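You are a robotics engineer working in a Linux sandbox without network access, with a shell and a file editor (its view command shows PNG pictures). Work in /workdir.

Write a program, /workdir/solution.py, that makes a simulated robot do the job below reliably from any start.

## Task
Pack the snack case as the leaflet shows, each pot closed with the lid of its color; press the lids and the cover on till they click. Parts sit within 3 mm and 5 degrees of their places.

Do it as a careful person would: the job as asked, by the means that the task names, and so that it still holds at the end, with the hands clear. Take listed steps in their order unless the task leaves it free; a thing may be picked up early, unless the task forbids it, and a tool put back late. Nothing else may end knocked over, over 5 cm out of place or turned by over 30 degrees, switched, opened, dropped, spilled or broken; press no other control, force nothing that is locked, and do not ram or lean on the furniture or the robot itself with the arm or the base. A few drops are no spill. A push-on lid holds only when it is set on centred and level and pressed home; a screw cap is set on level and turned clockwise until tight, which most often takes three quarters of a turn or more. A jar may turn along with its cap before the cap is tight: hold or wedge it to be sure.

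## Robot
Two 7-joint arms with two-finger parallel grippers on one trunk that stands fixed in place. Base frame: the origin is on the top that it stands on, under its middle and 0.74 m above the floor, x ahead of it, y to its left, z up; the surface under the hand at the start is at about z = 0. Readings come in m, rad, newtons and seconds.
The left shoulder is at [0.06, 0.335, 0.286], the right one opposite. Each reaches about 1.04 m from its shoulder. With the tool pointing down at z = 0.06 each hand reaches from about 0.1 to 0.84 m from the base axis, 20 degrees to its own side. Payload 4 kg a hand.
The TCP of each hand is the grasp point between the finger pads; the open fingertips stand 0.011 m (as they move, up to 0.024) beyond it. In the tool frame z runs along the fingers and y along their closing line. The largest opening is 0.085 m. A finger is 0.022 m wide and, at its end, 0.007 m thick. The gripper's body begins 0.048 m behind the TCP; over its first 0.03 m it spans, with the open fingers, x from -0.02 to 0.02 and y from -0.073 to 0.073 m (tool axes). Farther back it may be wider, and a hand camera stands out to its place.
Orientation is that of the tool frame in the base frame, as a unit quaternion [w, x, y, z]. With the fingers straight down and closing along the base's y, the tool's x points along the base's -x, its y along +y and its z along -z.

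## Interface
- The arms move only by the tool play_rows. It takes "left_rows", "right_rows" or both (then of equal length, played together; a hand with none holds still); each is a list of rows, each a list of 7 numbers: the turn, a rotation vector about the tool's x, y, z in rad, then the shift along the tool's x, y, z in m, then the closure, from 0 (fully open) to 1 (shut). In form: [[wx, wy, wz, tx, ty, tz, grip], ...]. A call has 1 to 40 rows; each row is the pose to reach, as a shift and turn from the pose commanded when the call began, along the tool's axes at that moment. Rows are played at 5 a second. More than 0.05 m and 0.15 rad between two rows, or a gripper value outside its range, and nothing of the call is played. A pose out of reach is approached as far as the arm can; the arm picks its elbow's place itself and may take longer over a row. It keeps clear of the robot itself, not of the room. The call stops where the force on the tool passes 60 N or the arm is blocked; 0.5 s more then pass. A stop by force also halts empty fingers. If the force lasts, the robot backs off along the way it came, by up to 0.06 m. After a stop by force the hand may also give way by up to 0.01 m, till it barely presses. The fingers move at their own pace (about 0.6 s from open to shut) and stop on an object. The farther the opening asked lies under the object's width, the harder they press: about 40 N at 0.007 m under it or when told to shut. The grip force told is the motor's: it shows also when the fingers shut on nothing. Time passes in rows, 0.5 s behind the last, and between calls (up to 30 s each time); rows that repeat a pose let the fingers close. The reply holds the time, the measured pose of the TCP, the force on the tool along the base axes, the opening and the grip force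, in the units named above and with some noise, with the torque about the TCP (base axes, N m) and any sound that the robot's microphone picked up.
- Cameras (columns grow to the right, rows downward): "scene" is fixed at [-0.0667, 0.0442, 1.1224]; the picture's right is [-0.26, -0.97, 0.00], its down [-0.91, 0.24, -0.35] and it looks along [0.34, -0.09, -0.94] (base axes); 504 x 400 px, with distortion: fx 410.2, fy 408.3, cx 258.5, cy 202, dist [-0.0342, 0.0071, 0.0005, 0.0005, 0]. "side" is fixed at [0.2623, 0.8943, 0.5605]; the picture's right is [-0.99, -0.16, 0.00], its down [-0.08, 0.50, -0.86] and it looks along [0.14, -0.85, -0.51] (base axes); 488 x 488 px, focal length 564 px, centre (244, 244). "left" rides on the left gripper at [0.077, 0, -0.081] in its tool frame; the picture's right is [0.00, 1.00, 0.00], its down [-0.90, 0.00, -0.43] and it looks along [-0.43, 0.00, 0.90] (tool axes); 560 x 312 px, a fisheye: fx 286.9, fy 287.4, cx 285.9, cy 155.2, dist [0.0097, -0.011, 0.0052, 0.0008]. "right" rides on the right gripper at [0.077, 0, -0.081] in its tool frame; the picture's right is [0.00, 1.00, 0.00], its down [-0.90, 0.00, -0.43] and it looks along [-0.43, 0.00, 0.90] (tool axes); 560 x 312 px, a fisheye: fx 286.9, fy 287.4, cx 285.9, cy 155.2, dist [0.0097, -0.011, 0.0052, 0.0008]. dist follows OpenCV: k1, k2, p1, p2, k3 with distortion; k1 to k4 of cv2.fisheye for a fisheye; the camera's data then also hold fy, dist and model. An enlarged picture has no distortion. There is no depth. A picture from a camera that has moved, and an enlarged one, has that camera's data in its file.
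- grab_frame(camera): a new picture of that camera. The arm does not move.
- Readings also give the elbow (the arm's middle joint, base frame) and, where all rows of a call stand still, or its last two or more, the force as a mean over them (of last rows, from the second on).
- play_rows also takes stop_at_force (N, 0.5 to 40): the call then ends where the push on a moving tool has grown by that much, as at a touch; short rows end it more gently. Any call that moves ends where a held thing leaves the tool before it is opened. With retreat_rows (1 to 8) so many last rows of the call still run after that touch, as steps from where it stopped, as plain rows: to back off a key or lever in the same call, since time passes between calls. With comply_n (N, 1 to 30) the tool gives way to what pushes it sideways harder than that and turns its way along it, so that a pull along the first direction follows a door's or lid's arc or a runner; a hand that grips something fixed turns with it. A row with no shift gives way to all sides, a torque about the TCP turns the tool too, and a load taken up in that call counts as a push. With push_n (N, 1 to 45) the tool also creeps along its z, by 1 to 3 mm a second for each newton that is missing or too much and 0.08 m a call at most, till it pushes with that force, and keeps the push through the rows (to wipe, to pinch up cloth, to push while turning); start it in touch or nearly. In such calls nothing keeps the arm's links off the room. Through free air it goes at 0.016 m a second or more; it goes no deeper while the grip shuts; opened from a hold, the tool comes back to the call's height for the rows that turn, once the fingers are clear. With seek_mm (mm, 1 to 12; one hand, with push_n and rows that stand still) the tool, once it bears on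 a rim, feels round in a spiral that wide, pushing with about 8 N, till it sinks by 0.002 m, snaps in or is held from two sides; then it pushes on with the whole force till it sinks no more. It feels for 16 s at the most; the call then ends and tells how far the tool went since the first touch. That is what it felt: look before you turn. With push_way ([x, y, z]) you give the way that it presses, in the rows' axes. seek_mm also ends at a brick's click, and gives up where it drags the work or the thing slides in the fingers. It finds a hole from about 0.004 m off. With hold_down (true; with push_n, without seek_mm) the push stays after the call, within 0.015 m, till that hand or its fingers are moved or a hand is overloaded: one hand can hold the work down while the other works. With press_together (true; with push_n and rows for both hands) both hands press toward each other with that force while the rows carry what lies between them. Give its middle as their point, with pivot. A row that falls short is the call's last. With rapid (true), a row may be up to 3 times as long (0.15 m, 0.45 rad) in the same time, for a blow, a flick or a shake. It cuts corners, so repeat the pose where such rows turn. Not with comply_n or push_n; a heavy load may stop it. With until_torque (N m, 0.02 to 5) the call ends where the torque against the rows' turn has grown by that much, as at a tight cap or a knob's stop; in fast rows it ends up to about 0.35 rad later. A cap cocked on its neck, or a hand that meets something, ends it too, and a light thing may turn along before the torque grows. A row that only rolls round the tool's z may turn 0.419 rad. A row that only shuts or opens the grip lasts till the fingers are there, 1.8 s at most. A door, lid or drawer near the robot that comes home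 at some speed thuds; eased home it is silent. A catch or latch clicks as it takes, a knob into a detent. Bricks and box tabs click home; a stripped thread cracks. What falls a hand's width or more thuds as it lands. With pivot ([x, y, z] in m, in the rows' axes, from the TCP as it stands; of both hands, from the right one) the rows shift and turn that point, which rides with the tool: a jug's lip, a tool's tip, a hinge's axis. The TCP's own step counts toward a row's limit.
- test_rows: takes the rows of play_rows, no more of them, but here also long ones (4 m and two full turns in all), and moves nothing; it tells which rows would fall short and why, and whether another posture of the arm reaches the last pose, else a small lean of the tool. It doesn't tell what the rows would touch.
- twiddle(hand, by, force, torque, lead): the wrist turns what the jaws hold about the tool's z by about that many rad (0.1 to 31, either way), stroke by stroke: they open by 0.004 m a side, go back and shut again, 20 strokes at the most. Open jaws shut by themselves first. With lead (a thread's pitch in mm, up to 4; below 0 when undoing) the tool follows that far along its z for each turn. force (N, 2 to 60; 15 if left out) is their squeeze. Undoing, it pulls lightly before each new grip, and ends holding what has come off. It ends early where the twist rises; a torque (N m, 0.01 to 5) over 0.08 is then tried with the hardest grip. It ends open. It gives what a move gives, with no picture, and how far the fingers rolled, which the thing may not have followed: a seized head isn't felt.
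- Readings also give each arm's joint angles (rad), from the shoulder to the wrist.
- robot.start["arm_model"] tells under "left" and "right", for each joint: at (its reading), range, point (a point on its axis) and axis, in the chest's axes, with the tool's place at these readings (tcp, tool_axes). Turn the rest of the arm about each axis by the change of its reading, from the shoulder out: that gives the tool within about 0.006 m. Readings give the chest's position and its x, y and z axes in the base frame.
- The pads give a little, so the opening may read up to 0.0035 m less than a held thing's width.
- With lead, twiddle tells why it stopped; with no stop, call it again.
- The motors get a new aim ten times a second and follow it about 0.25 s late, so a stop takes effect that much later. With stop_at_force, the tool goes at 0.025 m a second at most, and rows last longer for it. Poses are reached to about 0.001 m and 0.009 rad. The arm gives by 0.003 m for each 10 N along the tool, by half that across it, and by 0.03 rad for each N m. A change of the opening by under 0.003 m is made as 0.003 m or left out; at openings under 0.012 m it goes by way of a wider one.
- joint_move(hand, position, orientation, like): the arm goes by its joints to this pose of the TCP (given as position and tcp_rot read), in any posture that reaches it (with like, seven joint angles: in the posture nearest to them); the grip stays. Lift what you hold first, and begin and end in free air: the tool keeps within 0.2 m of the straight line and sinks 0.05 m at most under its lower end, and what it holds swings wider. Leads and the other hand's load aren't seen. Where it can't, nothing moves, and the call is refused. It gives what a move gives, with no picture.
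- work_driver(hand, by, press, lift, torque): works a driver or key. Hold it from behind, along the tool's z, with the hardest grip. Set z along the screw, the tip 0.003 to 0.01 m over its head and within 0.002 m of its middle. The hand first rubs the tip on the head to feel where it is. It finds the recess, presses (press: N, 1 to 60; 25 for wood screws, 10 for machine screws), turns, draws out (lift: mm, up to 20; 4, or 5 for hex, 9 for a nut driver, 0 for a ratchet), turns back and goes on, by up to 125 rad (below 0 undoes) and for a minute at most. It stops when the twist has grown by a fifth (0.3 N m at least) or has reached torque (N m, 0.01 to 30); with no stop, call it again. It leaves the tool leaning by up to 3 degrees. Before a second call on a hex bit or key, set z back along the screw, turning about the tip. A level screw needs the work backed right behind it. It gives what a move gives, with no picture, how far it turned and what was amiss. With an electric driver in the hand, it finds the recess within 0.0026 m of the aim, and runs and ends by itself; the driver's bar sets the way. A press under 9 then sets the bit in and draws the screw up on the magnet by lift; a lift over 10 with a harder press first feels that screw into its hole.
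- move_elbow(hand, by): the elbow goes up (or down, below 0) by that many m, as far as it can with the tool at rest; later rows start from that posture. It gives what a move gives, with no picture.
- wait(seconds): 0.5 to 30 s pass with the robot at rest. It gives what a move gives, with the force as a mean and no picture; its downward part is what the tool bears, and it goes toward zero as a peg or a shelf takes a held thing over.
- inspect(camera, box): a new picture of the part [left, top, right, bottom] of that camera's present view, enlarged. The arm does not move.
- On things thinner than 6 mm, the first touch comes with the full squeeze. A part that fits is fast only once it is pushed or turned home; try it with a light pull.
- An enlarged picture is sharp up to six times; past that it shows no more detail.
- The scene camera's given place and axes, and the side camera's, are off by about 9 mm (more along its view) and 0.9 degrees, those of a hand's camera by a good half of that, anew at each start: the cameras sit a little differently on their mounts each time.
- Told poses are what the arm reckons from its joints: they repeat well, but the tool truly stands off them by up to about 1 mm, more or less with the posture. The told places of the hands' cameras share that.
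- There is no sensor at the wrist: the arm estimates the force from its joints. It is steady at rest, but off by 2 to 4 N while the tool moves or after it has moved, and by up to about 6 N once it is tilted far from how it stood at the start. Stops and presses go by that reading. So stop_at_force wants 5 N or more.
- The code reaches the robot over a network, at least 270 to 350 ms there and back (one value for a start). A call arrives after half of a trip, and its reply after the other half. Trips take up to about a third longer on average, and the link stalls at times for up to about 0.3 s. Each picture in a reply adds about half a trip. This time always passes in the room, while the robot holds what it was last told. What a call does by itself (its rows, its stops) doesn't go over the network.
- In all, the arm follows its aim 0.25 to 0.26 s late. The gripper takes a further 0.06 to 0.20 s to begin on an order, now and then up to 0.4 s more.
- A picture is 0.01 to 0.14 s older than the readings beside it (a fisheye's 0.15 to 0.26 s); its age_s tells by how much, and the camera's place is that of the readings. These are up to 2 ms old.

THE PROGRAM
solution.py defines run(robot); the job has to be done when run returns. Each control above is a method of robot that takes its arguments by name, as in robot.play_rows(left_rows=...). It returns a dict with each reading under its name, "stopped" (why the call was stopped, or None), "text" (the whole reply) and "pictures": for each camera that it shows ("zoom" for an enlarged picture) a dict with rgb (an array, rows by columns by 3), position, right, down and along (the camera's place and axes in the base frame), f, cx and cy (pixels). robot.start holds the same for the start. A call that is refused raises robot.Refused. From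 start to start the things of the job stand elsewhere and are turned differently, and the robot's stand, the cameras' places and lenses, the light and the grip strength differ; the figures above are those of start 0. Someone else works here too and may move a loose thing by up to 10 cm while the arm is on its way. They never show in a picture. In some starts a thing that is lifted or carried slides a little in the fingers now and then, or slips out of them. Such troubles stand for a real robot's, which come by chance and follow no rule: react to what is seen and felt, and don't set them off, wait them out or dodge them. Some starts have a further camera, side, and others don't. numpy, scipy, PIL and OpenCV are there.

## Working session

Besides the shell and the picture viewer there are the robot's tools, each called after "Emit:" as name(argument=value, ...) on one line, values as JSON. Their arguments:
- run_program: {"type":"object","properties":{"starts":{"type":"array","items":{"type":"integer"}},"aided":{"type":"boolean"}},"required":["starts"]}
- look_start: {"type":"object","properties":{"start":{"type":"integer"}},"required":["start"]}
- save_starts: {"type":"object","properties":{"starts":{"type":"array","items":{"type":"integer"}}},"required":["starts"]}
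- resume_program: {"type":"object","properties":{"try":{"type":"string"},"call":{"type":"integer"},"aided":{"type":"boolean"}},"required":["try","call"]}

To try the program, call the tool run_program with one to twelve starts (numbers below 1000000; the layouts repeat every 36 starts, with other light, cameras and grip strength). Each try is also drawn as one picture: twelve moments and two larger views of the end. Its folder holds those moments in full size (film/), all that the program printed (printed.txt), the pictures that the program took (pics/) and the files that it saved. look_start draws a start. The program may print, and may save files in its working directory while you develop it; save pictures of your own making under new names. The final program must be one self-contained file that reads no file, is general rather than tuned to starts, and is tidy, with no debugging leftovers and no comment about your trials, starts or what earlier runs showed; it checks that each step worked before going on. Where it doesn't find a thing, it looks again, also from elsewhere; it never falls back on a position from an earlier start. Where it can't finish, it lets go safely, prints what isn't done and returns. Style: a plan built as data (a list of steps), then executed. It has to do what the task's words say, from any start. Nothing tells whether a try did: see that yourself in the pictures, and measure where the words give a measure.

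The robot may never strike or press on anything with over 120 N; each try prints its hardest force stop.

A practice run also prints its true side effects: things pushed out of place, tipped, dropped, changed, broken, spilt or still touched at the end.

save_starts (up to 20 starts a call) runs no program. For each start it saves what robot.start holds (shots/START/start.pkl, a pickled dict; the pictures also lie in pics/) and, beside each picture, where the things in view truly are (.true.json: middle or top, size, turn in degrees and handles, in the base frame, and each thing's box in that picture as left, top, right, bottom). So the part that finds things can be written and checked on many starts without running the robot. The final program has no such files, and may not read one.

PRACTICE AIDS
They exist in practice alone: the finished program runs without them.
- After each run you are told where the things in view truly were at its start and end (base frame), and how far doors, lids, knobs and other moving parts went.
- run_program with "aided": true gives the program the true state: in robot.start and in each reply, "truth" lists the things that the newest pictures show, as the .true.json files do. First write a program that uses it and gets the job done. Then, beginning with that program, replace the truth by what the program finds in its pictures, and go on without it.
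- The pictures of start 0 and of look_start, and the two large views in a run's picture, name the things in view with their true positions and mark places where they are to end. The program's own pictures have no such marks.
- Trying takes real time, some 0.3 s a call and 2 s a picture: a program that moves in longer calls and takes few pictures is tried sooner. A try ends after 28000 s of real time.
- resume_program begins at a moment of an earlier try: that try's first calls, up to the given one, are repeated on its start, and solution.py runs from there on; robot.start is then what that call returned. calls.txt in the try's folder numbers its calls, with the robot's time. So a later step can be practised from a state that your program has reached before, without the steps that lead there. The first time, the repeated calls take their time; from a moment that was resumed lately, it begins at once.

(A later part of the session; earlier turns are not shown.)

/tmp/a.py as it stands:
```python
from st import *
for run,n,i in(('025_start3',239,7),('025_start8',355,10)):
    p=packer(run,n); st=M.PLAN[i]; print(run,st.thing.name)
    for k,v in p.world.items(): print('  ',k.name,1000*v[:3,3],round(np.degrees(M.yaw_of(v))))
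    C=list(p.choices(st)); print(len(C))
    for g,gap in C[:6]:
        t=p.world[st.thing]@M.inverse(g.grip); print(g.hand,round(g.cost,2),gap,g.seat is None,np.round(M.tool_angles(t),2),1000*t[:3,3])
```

```bash
cd /workdir; cat src/f_job.py
```

```text
# ---------------------------------------------------------------------------------
# Packing
# ---------------------------------------------------------------------------------

TRIES = 12          # of one step
CLOSE = 0.002       # a thing is left this near to its seat
SLACK = 0.0006      # more than that, once it has been set right twice
PUSHES = (15, 25, 35, 45)
LAST_PUSH = 0.014   # the arm's give at some 50 N
SAG = 0.15          # an arm that presses down gives outward by this share of what it gives upward


def stray(thing, where, seat):
    """How far a thing's ends lie from where its seat has them: level, and in height."""
    ends = np.outer((-1, 1), (0 if is_round(thing) else thing.size[0] / 2, 0, 0))
    misses = min((apply(where, ends) - apply(seat, way) for way in (ends, ends[::-1])), key=np.linalg.norm)
    return np.linalg.norm(misses[:, :2], axis=1).max(), np.abs(misses[:, 2]).max()


def has_slid(thing, view, before, now):
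    """Whether a held thing has surely moved; along its ray a camera judges less well."""
    middle = middle_of(thing, before)
    slide, ray = middle_of(thing, now) - middle, unit(middle - view.eye)
    return (np.linalg.norm(np.cross(slide, ray)) > 0.0012 or abs(slide @ ray) > 0.0045
            or tilt_of(inverse(before) @ now) > 0.07)


class Packer(Scene):
    """Carries out the steps of the plan."""

    def __init__(self, robot):
        super().__init__(robot)
        self.closed = set()     # the lids and the cover that have clicked
        self.turn = np.eye(4)   # of the chosen seat from the step's own; None to set the load aside
        self.slack = 0.0
        self.tried = []         # tool poses at which a grasp has come to nothing

    def holder(self):
        return next((arm for arm in self.arms if arm.load), None)

    def seat(self, step):
        return self.world[step.support] @ upright(step.seat, step.turn)

    def in_effect(self, step):
        """A closed pot is known and handled by its lid."""
        lid = LIDS.get(step.thing.colour)
        if step.thing.kind == "pot" and lid in self.closed:
            return Step(lid, CASE, (*step.seat[:2], FLOOR + LID_SEAT))
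        return step

    def sits(self, step):
        if step.thing not in self.world or step.support not in self.world:
            return False
        where = self.world[step.thing]
        level, height = stray(step.thing, where, self.seat(step))
        return level < CLOSE + (0.001 if step.clicks else self.slack) and height < 0.005 and is_upright(where)

    def is_done(self, step):
        return step.thing in self.closed if step.clicks else self.sits(self.in_effect(step))

    def carry_out(self, step):
        """Work at a step till it is seen to be done, whatever state it is in."""
        troubles = []
        for attempt in range(TRIES):
            self.slack = SLACK * min(attempt / 2, 1)
            try:
                self.find_missing()
                self.advance(self.in_effect(step))
            except Setback as setback:
                print(f"{step.thing.name}: {setback}")
                self.regroup()
                if str(setback) in troubles and step.thing in SMALL_THINGS:
                    self.turn = None
                troubles.append(str(setback))
            if self.is_done(step):
                return
        raise Setback(f"the {step.thing.name} would not go into its place")

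    def advance(self, step):
        if not self.holder() and not self.sits(step):
            self.take(step)
        if self.holder() and not can_stand(self.holder().grip):
            self.hand_over(self.holder(), step)
        if self.holder() and self.turn is None:
            self.set_aside(self.holder())
        elif self.holder():
            self.put(self.holder(), step)
        if step.clicks and step.thing not in self.closed and self.sits(step):
            self.press(step)

    def regroup(self):
        """After a setback: note what has left the fingers, and raise the hands."""
        for arm in self.arms:
            if arm.load and not arm.holds():
                self.missing[arm.load] = arm.held
                arm.load = None
            if arm.tool[2, 3] < 0.11 and not arm.glide(shifted(arm.tool, UP * (0.12 - arm.tool[2, 3]))):
                arm.glide(shifted(arm.tool, (0.04, 0, 0.04)), stop_at_force=8)     # away from the robot's body

    # Taking

    def seats(self, step):
        return equal_seats(step.thing, self.seat(step))

    def beneath(self, step):
        """The pot beside which the fingers have to pass when they hold its lid."""
        return [POTS[step.thing.colour]] if step.thing.kind == "lid" else []

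    def choices(self, step):
        """The grasps to try, each with its gap: those that bring a thing to its seat come first."""
        thing, where = step.thing, self.world[step.thing]
        solids, small = self.solids(thing, *self.beneath(step)), thing in SMALL_THINGS
        aims = [self.seats(step), []][:1 + small] if is_upright(where) else [[]]
        for seats, gap in itertools.product(aims, STYLES[thing.kind].gaps):
            fit_for_use = [grasp for grasp in grasps(thing, where, seats, solids, gap)
                           if not (small and seats and grasp.cost > AWKWARD)
                           and not any(same_pose(where @ inverse(grasp.grip), tool, 0.005, 0.3) for tool in self.tried)]
            for arm in sorted(self.arms, key=lambda arm: bool(fit_for_use) and arm.hand != fit_for_use[0].hand):
                yield from [(arm, grasp, gap) for grasp in fit_for_use if grasp.hand == arm.hand][:10]

    def adopt(self, grasp, step):
        self.turn = None if grasp.seat is None else inverse(self.seat(step)) @ grasp.seat

    def approach(self, step):
        """Choose a grasp, and bring its hand over the thing."""
        for arm, grasp, gap in self.choices(step):
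            self.park(self.other(arm))
            arm.opening = width_in(step.thing, grasp.grip) + 2 * gap
            tool = self.world[step.thing] @ inverse(grasp.grip)
            path = arm.route(shifted(tool, UP * HOVER), self.obstacles(arm), then=[tool])
            if path:
                self.tried.append(tool)
                arm.follow(path)
                self.tried.pop()
                self.adopt(grasp, step)
                return arm, grasp.grip
        self.nudge(step.thing)
        raise Setback("no hand could take it where it lay")

    def take(self, step):
        thing, planned = step.thing, self.world[step.thing]
        arm, grip = self.approach(step)
        self.measure(thing, arm.look(), 0.004 if thing.kind == "divider" else 0.012)
        if stray(thing, self.world[thing], planned)[0] > 0.007:
            raise Setback("it has shifted")
        tool = self.world[thing] @ inverse(grip)
        self.tried.append(tool)
        arm.play(paced([arm.tool, shifted(tool, UP * HOVER * 0.8), tool], 0.01, 0.1), stop_at_force=8)
        self.measure(thing, arm.look(), 0.004)
        off = (inverse(arm.tool) @ self.world[thing] - grip)[:3, 3]
        if np.linalg.norm(off) > 0.003 or not arm.clasp(thing, shifted(grip, off * (1, 0, 1))):
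            arm.glide(shifted(tool, UP * HOVER))
            self.lose(thing)
        self.tried.pop()
        del self.world[thing]
        if self.turn is None and thing not in SMALL_THINGS and can_stand(arm.grip):
            for grasp in with_seats(arm.hand, thing, arm.grip[None], np.zeros(1), self.seats(step), self.solids()):
                self.adopt(grasp, step)
        lift = UP * max(STYLES[thing.kind].carry - corners_of(thing, arm.held)[:, 2].min(), 0.03)
        under_post = clearance(arm.balls(), [arm.tool], ROBOT_SOLIDS[:3])[0] < 0.012
        self.move(arm, shifted(arm.tool, lift + 0.03 * under_post * unit(arm.held[:3, 3] * (1, 1, 0))))

    def nudge(self, thing):
        """Draw a thing under the shut fingertips to where there is more room for them."""
        middle = middle_of(thing, self.world[thing])
        goals = self.free_places(middle)[:1]
        if thing in self.contents() and thing in SMALL_THINGS:
            goals = apply(self.world[CASE], list(itertools.product((-COLUMN, 0, COLUMN), (-ROW, ROW), [0])))
        way = (min(goals, key=lambda goal: math.dist(goal, middle)) - middle) * (1, 1, 0)
        top = (*middle[:2], corners_of(thing, self.world[thing])[:, 2].max() + 0.004)
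        angles = np.array(list(itertools.product(np.arange(12) * math.pi / 6, (0, 0.2, -0.2, 0.4, -0.4))))
        tools = np.array([tool_pose(top, *angle) @ pose(-UP * tip_reach(0)) for angle in angles])
        for arm in self.arms[::1 if middle[1] > 0 else -1]:
            self.park(self.other(arm))
            arm.opening = 0.0
            if self.go_to_best(arm, tools, 4 * np.abs(angles[:, 1]), above=0.03) is not None:
                arm.glide(shifted(arm.tool, -UP * (0.036 + top[2] - middle[2])), 0.004, stop_at_force=6)
                goal = shifted(arm.tool, unit(way) * min(np.linalg.norm(way), 0.04))
                arm.play(paced([arm.tool, goal], 0.002, 0.1) + [goal], push_n=6)
                arm.glide(shifted(arm.tool, UP * HOVER))
                break
        self.tried = []
        self.doubt(thing)

    # Turning over

    def hand_over(self, giver, step):
        """Turn the load right way up by passing it to the other hand."""
        thing, taker = giver.load, self.other(giver)
        self.park(taker)
        taker.opening = grip_width(thing) + 2 * PASSING_GAP
        seats = [] if thing in SMALL_THINGS else self.seats(step)
        for grasp in receiving_grasps(giver, taker, seats, self.solids())[:3]:
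            between = giver.grip @ inverse(grasp.grip)
            for tool in meetings(giver, taker, between, self.solids())[:2]:
                with self.swung(giver, [tool]) as there:
                    with self.swung(taker, [tool @ between @ BACK, tool @ between] if there else []) as met:
                        if met and self.pass_load(giver, taker, grasp.grip):
                            self.adopt(grasp, step)
                            return

    @contextlib.contextmanager
    def swung(self, arm, tools):
        """Have a hand at the first of some poses at the meeting place for a while, if it can reach them all."""
        path = tools and arm.route(station(arm, tools[0]), self.obstacles(arm), then=tools)
        if not path:
            yield False
            return
        arm.follow(path)
        try:
            arm.follow(tools[:1])
            yield True
        finally:
            arm.play(paced([arm.tool, tools[0] @ BACK, station(arm, tools[0])], 0.02, 0.1))

    def pass_load(self, giver, taker, grip):
        thing = giver.load
        blocks = [block for arm in self.arms for block in finger_blocks(arm.tool, arm.width)]
        sighting = fit(thing, [giver.look(), taker.look()], giver.held, (0.008, 0.001, 0.008, 0.05, 0.2, 0.03),
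                       blocks, giver.tool[:3, :3])
        if sighting.score > SEEN:
            giver.grip = flattened(thing, inverse(giver.tool) @ sighting.where)
        tool = giver.held @ inverse(grip)
        taker.glide(tool @ BACK)
        passed = taker.glide(tool, 0.005, stop_at_force=8) and taker.clasp(thing, grip)
        if passed:
            giver.release(PASSING_GAP)
            giver.glide(giver.tool @ BACK, 0.01)
        return passed

    # Putting

    def move(self, arm, goal, step=0.02, **options):
        """Go straight with a load; tells whether the tool got there."""
        arrived = arm.glide(goal, step, **options)
        if not arm.holds():
            raise Setback("it has slipped out")
        return arrived

    def let_go(self, arm, where):
        """Leave the load at a pose, and raise the hand."""
        self.world[arm.load] = where
        arm.release(STYLES[arm.load.kind].gaps[1])
        arm.glide(shifted(arm.tool, UP * HOVER))

    def set_aside(self, arm):
        """Set the load down where it can be taken with ease; upright, if the grip allows."""
        thing = arm.load
        self.park(self.other(arm))
        stance = np.eye(4) if can_stand(arm.grip) else tool_pose((0, 0, 0)) @ arm.grip
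        corners = corners_of(thing, stance)
        stance = shifted(stance, (*-corners.mean(0)[:2], -corners[:, 2].min()))
        tools = np.array([upright(spot, yaw) @ stance @ inverse(arm.grip)
                          for spot in self.free_places(arm.held[:3, 3]) for yaw in np.arange(12) * math.pi / 6])
        tool = self.go_to_best(arm, tools, np.arange(len(tools)) / len(tools), above=0.04)
        if tool is None:
            raise Setback("there is no room to set it down")
        self.move(arm, shifted(tool, -UP * 0.005), 0.004, stop_at_force=6)
        self.let_go(arm, tool @ arm.grip)
        self.doubt(thing)

    def over_seat(self, arm, step, height):
        """The tool pose that holds the load so high over its seat."""
        return shifted(self.seat(step) @ self.turn, UP * height) @ inverse(arm.grip)

    def post_watcher(self, arm):
        """Set the other hand's camera to see the load along the line on which the fingers close; or None."""
        def cost_of(tool):
            eye = (tool @ watcher.camera)[:3, 3]
            seen = in_sight(eye, outline(arm.load, arm.held, eye)[0], blocks).sum()
            return 3 * abs(math.cos(tool_angles(tool)[0] - tool_angles(arm.tool)[0])) if seen > 12 else math.inf

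        watcher, blocks = self.other(arm), arm.blocks() + blocks_in(self.world)
        return watcher if self.aim_camera(watcher, (*arm.held[:2, 3], 0.065), 0.32, -0.35, cost_of) else None

    def measure_load(self, arm, step, watcher, suspect=False):
        """Renew the grip and the seat from what the cameras show."""
        thing, held, view = arm.load, arm.held, arm.look()
        high = held[2, 3] > STYLES[thing.kind].carry - 0.01
        if high or watcher:
            self.measure_case(view, blocks_of(thing, held), needed=high)
        if high and step.support is not CASE:
            support = self.sight(step.support, view, 0.008, blocks_of(thing, held))
            if support.score > FOUND and support.points > 40:
                self.world[step.support] = support.where
        blocks, axes = blocks_in(self.world), arm.tool[:3, :3]
        if watcher:
            own = fit(thing, [view], held, (0, 0.001, 0, 0, 0, 0.006), blocks, axes)
            held = self.watch(arm, watcher, own.where if own.score > SEEN else held)
            if held is None:
                raise Setback("it does not show in the fingers")
        else:
            own = refit(thing, view, held, (0.014, 0.002, 0.009, 0, 0.25, 0), blocks, axes)
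            if suspect or (own.score > SEEN and has_slid(thing, view, held, own.where)):
                seen = self.watch(arm, self.post_watcher(arm), held)
                seen = seen if seen is not None else own.where if own.score > SEEN else held
                held = held if same_pose(seen, held, 0.0015, 0.06) else seen
        arm.grip = inverse(arm.tool) @ held

    def watch(self, arm, watcher, held):
        """Where the watcher sees the load, going by the case in the same view; or None."""
        if watcher is None:
            return None
        view = watcher.look(zoom=True)
        case = self.sight_case(view, arm.blocks() + blocks_of(arm.load, held), height_spread=0.001)
        if case is not None:
            view.camera = self.world[CASE] @ inverse(case) @ view.camera
        sighting = refit(arm.load, view, held, (0.014, 0, 0.014, 0, 0.28, 0),
                         arm.blocks() + blocks_in(self.world), arm.tool[:3, :3])
        return sighting.where if sighting.score > SEEN else None

    def bring_over(self, arm, step):
        """Carry the load over its seat; turned another way if there is no path to the chosen one."""
        seat, solids = self.seat(step), self.solids(*self.beneath(step))
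        turns = inverse(seat) @ np.array(self.seats(step))
        costs = ease(arm.hand, seat @ turns @ inverse(arm.grip), leaving_balls(step.thing), solids)
        for turn in [self.turn, *turns[np.argsort(costs)[:min(6, np.isfinite(costs).sum())]]]:
            self.turn = turn
            goal = self.over_seat(arm, step, STYLES[step.thing.kind].carry - seat[2, 3])
            path = arm.route(goal, self.obstacles(arm))
            if path:
                return arm.follow(path)
        self.park(self.other(arm))
        raise Setback("there is no clear way to its seat")

    def put(self, arm, step):
        thing, style = step.thing, STYLES[step.thing.kind]
        self.bring_over(arm, step)
        watcher = self.post_watcher(arm) if style.watched else None
        self.measure_load(arm, step, watcher)
        clicks = arm.clicks
        for _ in range(4):
            self.line_up(arm, step, watcher)
            depth = 0.003 if thing.kind == "divider" else 0.0 if step.clicks else 0.0015
            self.move(arm, self.over_seat(arm, step, -depth), 0.003, stop_at_force=6)
            if arm.clicks > clicks or self.has_settled(arm, step):
                break
            self.move(arm, shifted(arm.tool, UP * max(0.004, self.seat(step)[2, 3] + style.clear - arm.held[2, 3])))
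            self.measure_load(arm, step, watcher, suspect=True)
            if thing.kind == "divider" and abs(arm.held[2, 0]) > 0.015:    # the end that was caught is pushed up
                self.turn = self.turn @ pose((-math.copysign(0.0007, arm.held[2, 0]), 0, 0))
        else:
            if thing in SMALL_THINGS:
                self.turn = None
            raise Setback("it does not settle in its seat")
        height = self.seat(step)[2, 3] + LOOSE * step.clicks
        self.let_go(arm, upright((*arm.held[:2, 3], height), yaw_of(arm.held)))
        if step.clicks and arm.clicks > clicks:
            self.note_click(step)
        self.check(arm, step)

    def line_up(self, arm, step, watcher):
        """Bring the load to just over its seat."""
        style = STYLES[step.thing.kind]
        for _ in range(3):
            height = max(arm.held[2, 3] - self.seat(step)[2, 3], style.clear)
            goal = self.over_seat(arm, step, style.clear)
            path = paced([arm.tool, self.over_seat(arm, step, height), goal], 0.005, 0.05)
            if not arm.play(path + [goal], stop_at_force=6):
                raise Setback("something is in its way")
            arm.settle(goal)
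            if not (style.watched or step.clicks):
                return
            self.measure_load(arm, step, watcher)
            level, height = stray(step.thing, arm.held, self.seat(step) @ self.turn)
            if level < 0.0008 and abs(height - style.clear) < 0.0025:
                return

    def has_settled(self, arm, step):
        """Whether the load has come down all the way, and on its seat."""
        above = arm.held[2, 3] - self.seat(step)[2, 3] - LOOSE * step.clicks
        if step.thing.kind == "divider" and clearance(hand_balls(arm.width), [arm.tool], self.solids())[0] < 0.002:
            return above < 0.028    # the fingers are held up; it slides down its grooves once they open
        if STYLES[step.thing.kind].watched or above > 0.009:
            return above < 0.003
        level = upright((0, 0, 0), tool_angles(arm.tool)[0])[:3, :3]
        sighting = refit(step.thing, arm.look(), shifted(arm.held, -UP * above), (0.014, 0.002, 0, 0, 0, 0),
                         blocks_in(self.world), level)
        if sighting.score < 0.8 * SEEN and sighting.points > 30:
            return False
        arm.grip = inverse(arm.tool) @ sighting.where
        if stray(step.thing, arm.held, self.seat(step))[0] > 0.0025:
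            return False
        if not step.clicks:
            arm.settle(self.over_seat(arm, step, 0.0003))
        return True

    def check(self, arm, step):
        """See where a thing has come to rest."""
        thing, view = step.thing, arm.look()
        self.measure_case(view)
        if thing.kind == "divider":
            sighting = fit(thing, [view], self.seat(step), (0, 0.004, 0, 0, 0, 0.02), blocks_in(self.world, thing),
                           self.seat(step)[:3, :3])
            if sighting.score < SEEN or stray(thing, sighting.where, self.seat(step))[0] > 0.003:
                self.lose(thing)
            self.world[thing] = self.seat(step)
        else:
            self.measure(thing, view, 0.008 if thing is COVER else 0.015)

    # Pressing

    def press(self, step):
        """Press a lid or the cover home with the shut fingers."""
        thing = step.thing
        arm = min(self.arms, key=lambda arm: distance(arm.tool, self.world[thing]))
        top = self.seat(step)[:3, 3] + UP * (thing.size[2] + tip_reach(0))
        top[:2] = self.world[thing][:2, 3]
        yaw, lean = tool_angles(arm.tool)
        tools = [tool_pose(top, yaw, way) for way in (0, lean / 2, lean)]
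        tool = next((tool for tool in tools if posture(arm.hand, [tool])[0][0] > 0.003), tools[-1])
        arm.opening = 0.0
        arm.travel(shifted(tool, UP * 0.02), self.obstacles(arm))
        arm.glide(shifted(tool, UP * 0.002), 0.004, stop_at_force=6)
        clicks = arm.clicks
        way = unit(SAG * unit((SHOULDERS[arm.hand] - top) * (1, 1, 0)) - UP)
        for force in PUSHES:
            arm.play([arm.aim] * 5, push_n=force, push_way=(way @ arm.tool[:3, :3]).tolist())
            if arm.clicks > clicks:
                break
        else:
            arm.glide(shifted(arm.tool, way * LAST_PUSH), 0.002)
        arm.glide(shifted(arm.aim, UP * 0.04))
        arm.opening = 0.06
        arm.glide(shifted(tool, UP * (HOVER - 0.02)))
        if arm.clicks > clicks:
            self.note_click(step)
        self.check(arm, step)
        if arm.clicks == clicks:
            self.take(step)

    def note_click(self, step):
        self.closed.add(step.thing)
        self.world[step.thing] = upright((*self.world[step.thing][:2, 3], self.seat(step)[2, 3]),
                                         yaw_of(self.world[step.thing]))
        if step.support is not CASE:
            del self.world[step.support]

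    # Beginning and end

    def review(self, steps):
        """Look at the packed case once more, closely at what seems amiss, and put that right."""
        view = self.look_over(self.world[CASE][:3, 3], lean=0.25)
        for thing in self.contents().keys() & SMALL_THINGS if view else ():
            self.measure_case(view, needed=False)
            sighting = self.sight(thing, view, 0.006)
            if sighting.score < SEEN or stray(thing, sighting.where, self.world[thing])[0] > 0.0025:
                with contextlib.suppress(Setback):
                    self.look_closely(thing)
        for step in steps:
            self.slack = SLACK
            if not self.is_done(step):
                self.carry_out(step)

    def look_closely(self, thing):
        view = self.look_over(self.world[thing][:3, 3], span=0.2, lean=0.2)
        if view:
            self.measure_case(view, needed=False)
            self.measure(thing, view, 0.015)

    def clear_hands(self):
        """Set down what is still held, and bring both hands away."""
        self.regroup()
        with contextlib.suppress(Setback):
            if self.holder():
                self.set_aside(self.holder())
        arm = self.holder()
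        if arm:
            arm.glide(shifted(arm.tool, -UP * arm.held[2, 3]), 0.004, stop_at_force=6)
            self.let_go(arm, arm.held)
        for arm in self.arms:
            with contextlib.suppress(Setback):
                self.park(arm)


def run(robot):
    packer = Packer(robot)
    done = 0
    try:
        packer.survey()
        for step in PLAN:
            if step.thing is COVER:
                packer.review(PLAN[:done])
            packer.carry_out(step)
            done += 1
    except (Setback, robot.Refused) as trouble:
        print(f"Stopped: {trouble}.")
    packer.clear_hands()
    for step in PLAN[done:]:
        print(f"Not done: the {step.thing.name} is not in its place.")
```

```bash
cd /workdir; cat dev/st.py dev/hook.py dev/build.sh; cat dev/a.py; cat /tmp/a0.txt /tmp/a1.txt
```

```text
"""state(run, until): replay the try's own program up to a call and return (module, packer)"""
from rp import *
def state(run,until,onsetback=None):
    R=Replay(run,until); m=module(R.d+'/solution.py'); P=[]
    init=m.Packer.__init__
    def pinit(self,robot): init(self,robot); P.append(self)
    m.Packer.__init__=pinit
    try:
        with contextlib.redirect_stdout(io.StringIO()): m.run(R)
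    except Stop: pass
    return m,P[0],R
def dump(run,until):
    c=f'/workdir/runs/{run}/state{until}.pkl'
    if not os.path.exists(c):
        m,p,R=state(run,until)
        pickle.dump(dict(world={k.name:v for k,v in p.world.items()},closed=[t.name for t in p.closed],start=R.start,arms=[dict(reply=a.reply,aim=a.aim,opening=a.opening,load=a.load and a.load.name,grip=a.grip,mount=a.mount,gains=a.gains) for a in p.arms],truth=m.REC.T),open(c,'wb'))
    return pickle.load(open(c,'rb'))
class Fake:
    class Refused(Exception): pass
    def __init__(s,start): s.start=start
    def test_rows(s,**k): return dict(text='ok')
def packer(run,until):
    S=dump(run,until); p=M.Packer(Fake(S['start'])); p.world={BYNAME[k]:v for k,v in S['world'].items()}; p.closed={BYNAME[k] for k in S['closed']}
    for a,d in zip(p.arms,S['arms']): a.__dict__.update(d); a.load=d['load'] and BYNAME[d['load']]
    return p
if __name__=='__main__': dump(sys.argv[1],int(sys.argv[2]))


# ======== development hooks ========
import json,time,sys,pickle,traceback
_real_run=run
class _Rec:
    def __init__(s,robot): s.r=robot; s.start=robot.start; s.Refused=robot.Refused; s.log=[('start',{},s.strip(robot.start))]; s.T=robot.start.get('truth',[]); s.t=0; s.n=0
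    def strip(s,r):
        r=dict(r); r['pictures']={k:{a:b for a,b in p.items() if a!='rgb'} for k,p in r.get('pictures',{}).items()}; return r
    def __getattr__(s,name):
        def call(**k):
            s.n+=1
            try: r=getattr(s.r,name)(**k)
            except s.Refused as e: s.log.append((name,k,str(e))); print('   refused',name,str(e)[:150]); raise
            s.log.append((name,k,s.strip(r))); s.t=r.get('t',s.t)
            if name in('grab_frame','inspect'): s.T=r.get('truth',[])
            ex=[l[:110] for l in r['text'].split('\n') if l.startswith(('stopped','heard')) or 'out of reach' in l]
            if 'push_n' in k: h='left' if 'left_rows' in k else 'right'; ex.append(f"push {k['push_n']} {r[h+'_wrist_force']} {np.round(1000*np.array(r[h+'_position']),1)}")
            if ex and name!='test_rows': print(f'   [{s.n}]',' | '.join(ex).replace('the force on the tool changed by as much as was asked','touch')[:100])
            return r
        return call
def _true(th,near):
    c=[o for o in REC.T if TRUE_NAMES.get(o['name']) is th or (o['name']=='short divider' and th in SHORT_DIVIDERS)]
    if not c: return None
    o=min(c,key=lambda o:distance(true_pose(o,th),near)); return true_pose(o,th),o
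def _cmp(th,w,rel=None):
    t=_true(th,w)
    if t is None: return 'unseen'
    T=t[0]; c=_true(CASE,w)
    if rel is not None and c: T=rel@inverse(c[0])@T
    d=1000*(middle_of(th,w)-middle_of(th,T)); y=0 if is_round(th) else math.degrees(wrap(yaw_of(w)-yaw_of(T),math.pi))
    return f"{'!!' if np.linalg.norm(d)>2.6 else ''}e({d[0]:.1f},{d[1]:.1f},{d[2]:.1f},{y:.1f}) tilt {math.degrees(tilt_of(w)):.0f}/{t[1]['tilt']}"
_fit=fit; SC=[]
def fit(*a,**k):
    s=_fit(*a,**k); SC.append(f'{a[0].kind[:2]}{100*s.score:.0f}/{s.points}')
    if FITHOOK: FITHOOK(s,*a,**k)
    return s
FITHOOK=None
def _wrap(cls,name,after,before=None):
    f=getattr(cls,name)
    def g(self,*a,**k):
        if before: print(f'[{REC.n}] {REC.t:.0f}s',before(self,*a,**k))
        if after: SC.clear()
        r=f(self,*a,**k)
        if after: print(f'  [{REC.n}] {name}',after(self,r,*a,**k),' '.join(SC[-7:]))
        return r
    setattr(cls,name,g)
_wrap(Packer,'carry_out',None,lambda s,st:'== '+st.thing.name)
_wrap(Packer,'set_aside',None,lambda s,a:'!! set_aside')
_wrap(Packer,'look_closely',None,lambda s,t:'!! look_closely '+t.name+' '+' '.join(SC[-2:]))
_wrap(Scene,'examine',lambda s,r,th,*a,**k:(SC.clear(),f"!! {th.name} {r} "+(f"{np.round(s.world[th][:3,3],3)} "+_cmp(th,s.world[th]) if r else ''))[1])
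_wrap(Scene,'search',None,lambda s,t,*a:'!! search '+t.name)
_wrap(Packer,'nudge',None,lambda s,t:'!! nudge')
_wrap(Packer,'hand_over',lambda s,r,g,st:f"holder {s.holder() and s.holder().hand}",lambda s,g,st:f'!! hand_over {g.hand} tilt {tilt_of(g.grip):.2f}')
_wrap(Packer,'pass_load',lambda s,r,g,t,grip:f"{r} widths {g.width} {t.width}")
_wrap(Packer,'clear_hands',None,lambda s:'== end')
_wrap(Packer,'press',lambda s,r,st:'')
_wrap(Packer,'regroup',None,lambda s:'!! regroup '+' '.join(SC[-5:]))
_wrap(Packer,'review',None,lambda s,st:'== review')
_wrap(Scene,'spot',lambda s,r,th,*a,**k:(SC.sort(key=lambda x:-int(x[2:].split('/')[0])),SC.__delitem__(slice(2,None)),f"{th.name} {r and np.round(s.world[th][:3,3],3)}")[2])
_wrap(Scene,'aim_camera',lambda s,r,arm,*a,**k:f"{r} {arm.hand} {np.round(arm.tool[:3,3],2)} {np.round(tool_angles(arm.tool),2)}")
_wrap(Packer,'approach',lambda s,r,st:f"{r[0].hand} {np.round(tool_angles(r[0].tool),2)} {np.round(1000*inverse(r[1])[:3,3])}")
_wrap(Scene,'measure',lambda s,r,th,*a:_cmp(th,s.world[th]))
_wrap(Packer,'measure_load',lambda s,r,arm,st,*a,**k:"%.1f %.1f "%tuple(1000*np.array(stray(st.thing,arm.held,s.seat(st))))+_cmp(arm.load,arm.held,s.world[CASE]))
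_wrap(Packer,'has_settled',lambda s,r,arm,st:("ok " if r else "!! no ")+"%.1f %.1f "%tuple(1000*np.array(stray(st.thing,arm.held,s.seat(st))))+('' if STYLES[st.thing.kind].watched else _cmp(arm.load,arm.held,s.world[CASE])))
_wrap(Packer,'check',lambda s,r,arm,st:("stray %.1f %.1f "%tuple(1000*np.array(stray(st.thing,s.world[st.thing],s.seat(st)))) if st.support in s.world else '')+_cmp(st.thing,s.world[st.thing],s.world[CASE]))
def run(robot):
    global REC
    REC=_Rec(robot); t=time.time(); old=sys.stdout; np.set_printoptions(suppress=True)
    live=type(robot).__name__!='Replay'
    if live: sys.stdout=open('out.txt','w')
    try: _real_run(REC)
    except Exception: print('!! ERROR',traceback.format_exc())
    if live:
        sys.stdout.close(); sys.stdout=old; pickle.dump(REC.log,open('rec.pkl','wb'))
        print(''.join(l for l in open('out.txt') if l.startswith(('Stopped','!! ERR'))),'real',round(time.time()-t))
#!/bin/bash
# build.sh dev|final
cd /workdir; F="src/a_base.py src/b_vision.py src/c_arm.py src/d_grasp.py src/e_scene.py src/f_job.py"
if [ "$1" = final ]; then cat $F > solution.py; else cat $F dev/tw.py dev/hook.py > solution.py; fi
python3 -m py_compile solution.py && wc -l solution.py
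from dr import *
import time
from st import packer
P=packer('025_start8',355); R={}
for i,(n,th,V,W,o,d) in enumerate(samples()):
    if i%2!=int(sys.argv[1]): continue
    t=time.time(); c=np.array(o['centre']); P.world=dict(W); S=[]; P.missing={th:0}
    if n=='9.0': P.world[M.RACK]=M.upright((0.268,-0.292,0),np.radians(-87))
    la=M.__dict__.setdefault('LA',M.lying_anyhow)
    def spy(*a): s=la(*a); S.append(f'{s.score:.2f}'); return s
    M.lying_anyhow=spy
    w=P.make_out(th,V[1:4],d['asked'] if 'asked' in d else M.upright(c+(0.02,-0.015,0),np.radians(o['yaw']+10)),True)
    if w is None: print(n,th.name[:10],'NOT FOUND',*S,flush=True); continue
    R[n]=w; tl=np.degrees(M.tilt_of(w)); e=1000*np.linalg.norm(M.middle_of(th,w)-c)
    print(n,th.name[:8],o['tilt'],round(tl),f'e{e:.0f}',*S,f'{time.time()-t:.0f}s','BAD' if e>3 or abs(tl-o['tilt'])>6 else '',flush=True)
    pickle.dump(R,open(f'/tmp/S{sys.argv[1]}.pkl','wb'))
0.0 blue pot 0 0 e0 0.39 1s 
0.2 red pot 180 177 e1 0.56 1s 
0.4 red lid 153 151 e1 0.30 0.39 0.39 29s 
0.1 yellow pot NOT FOUND 0.20 0.29 0.20 0.30
```

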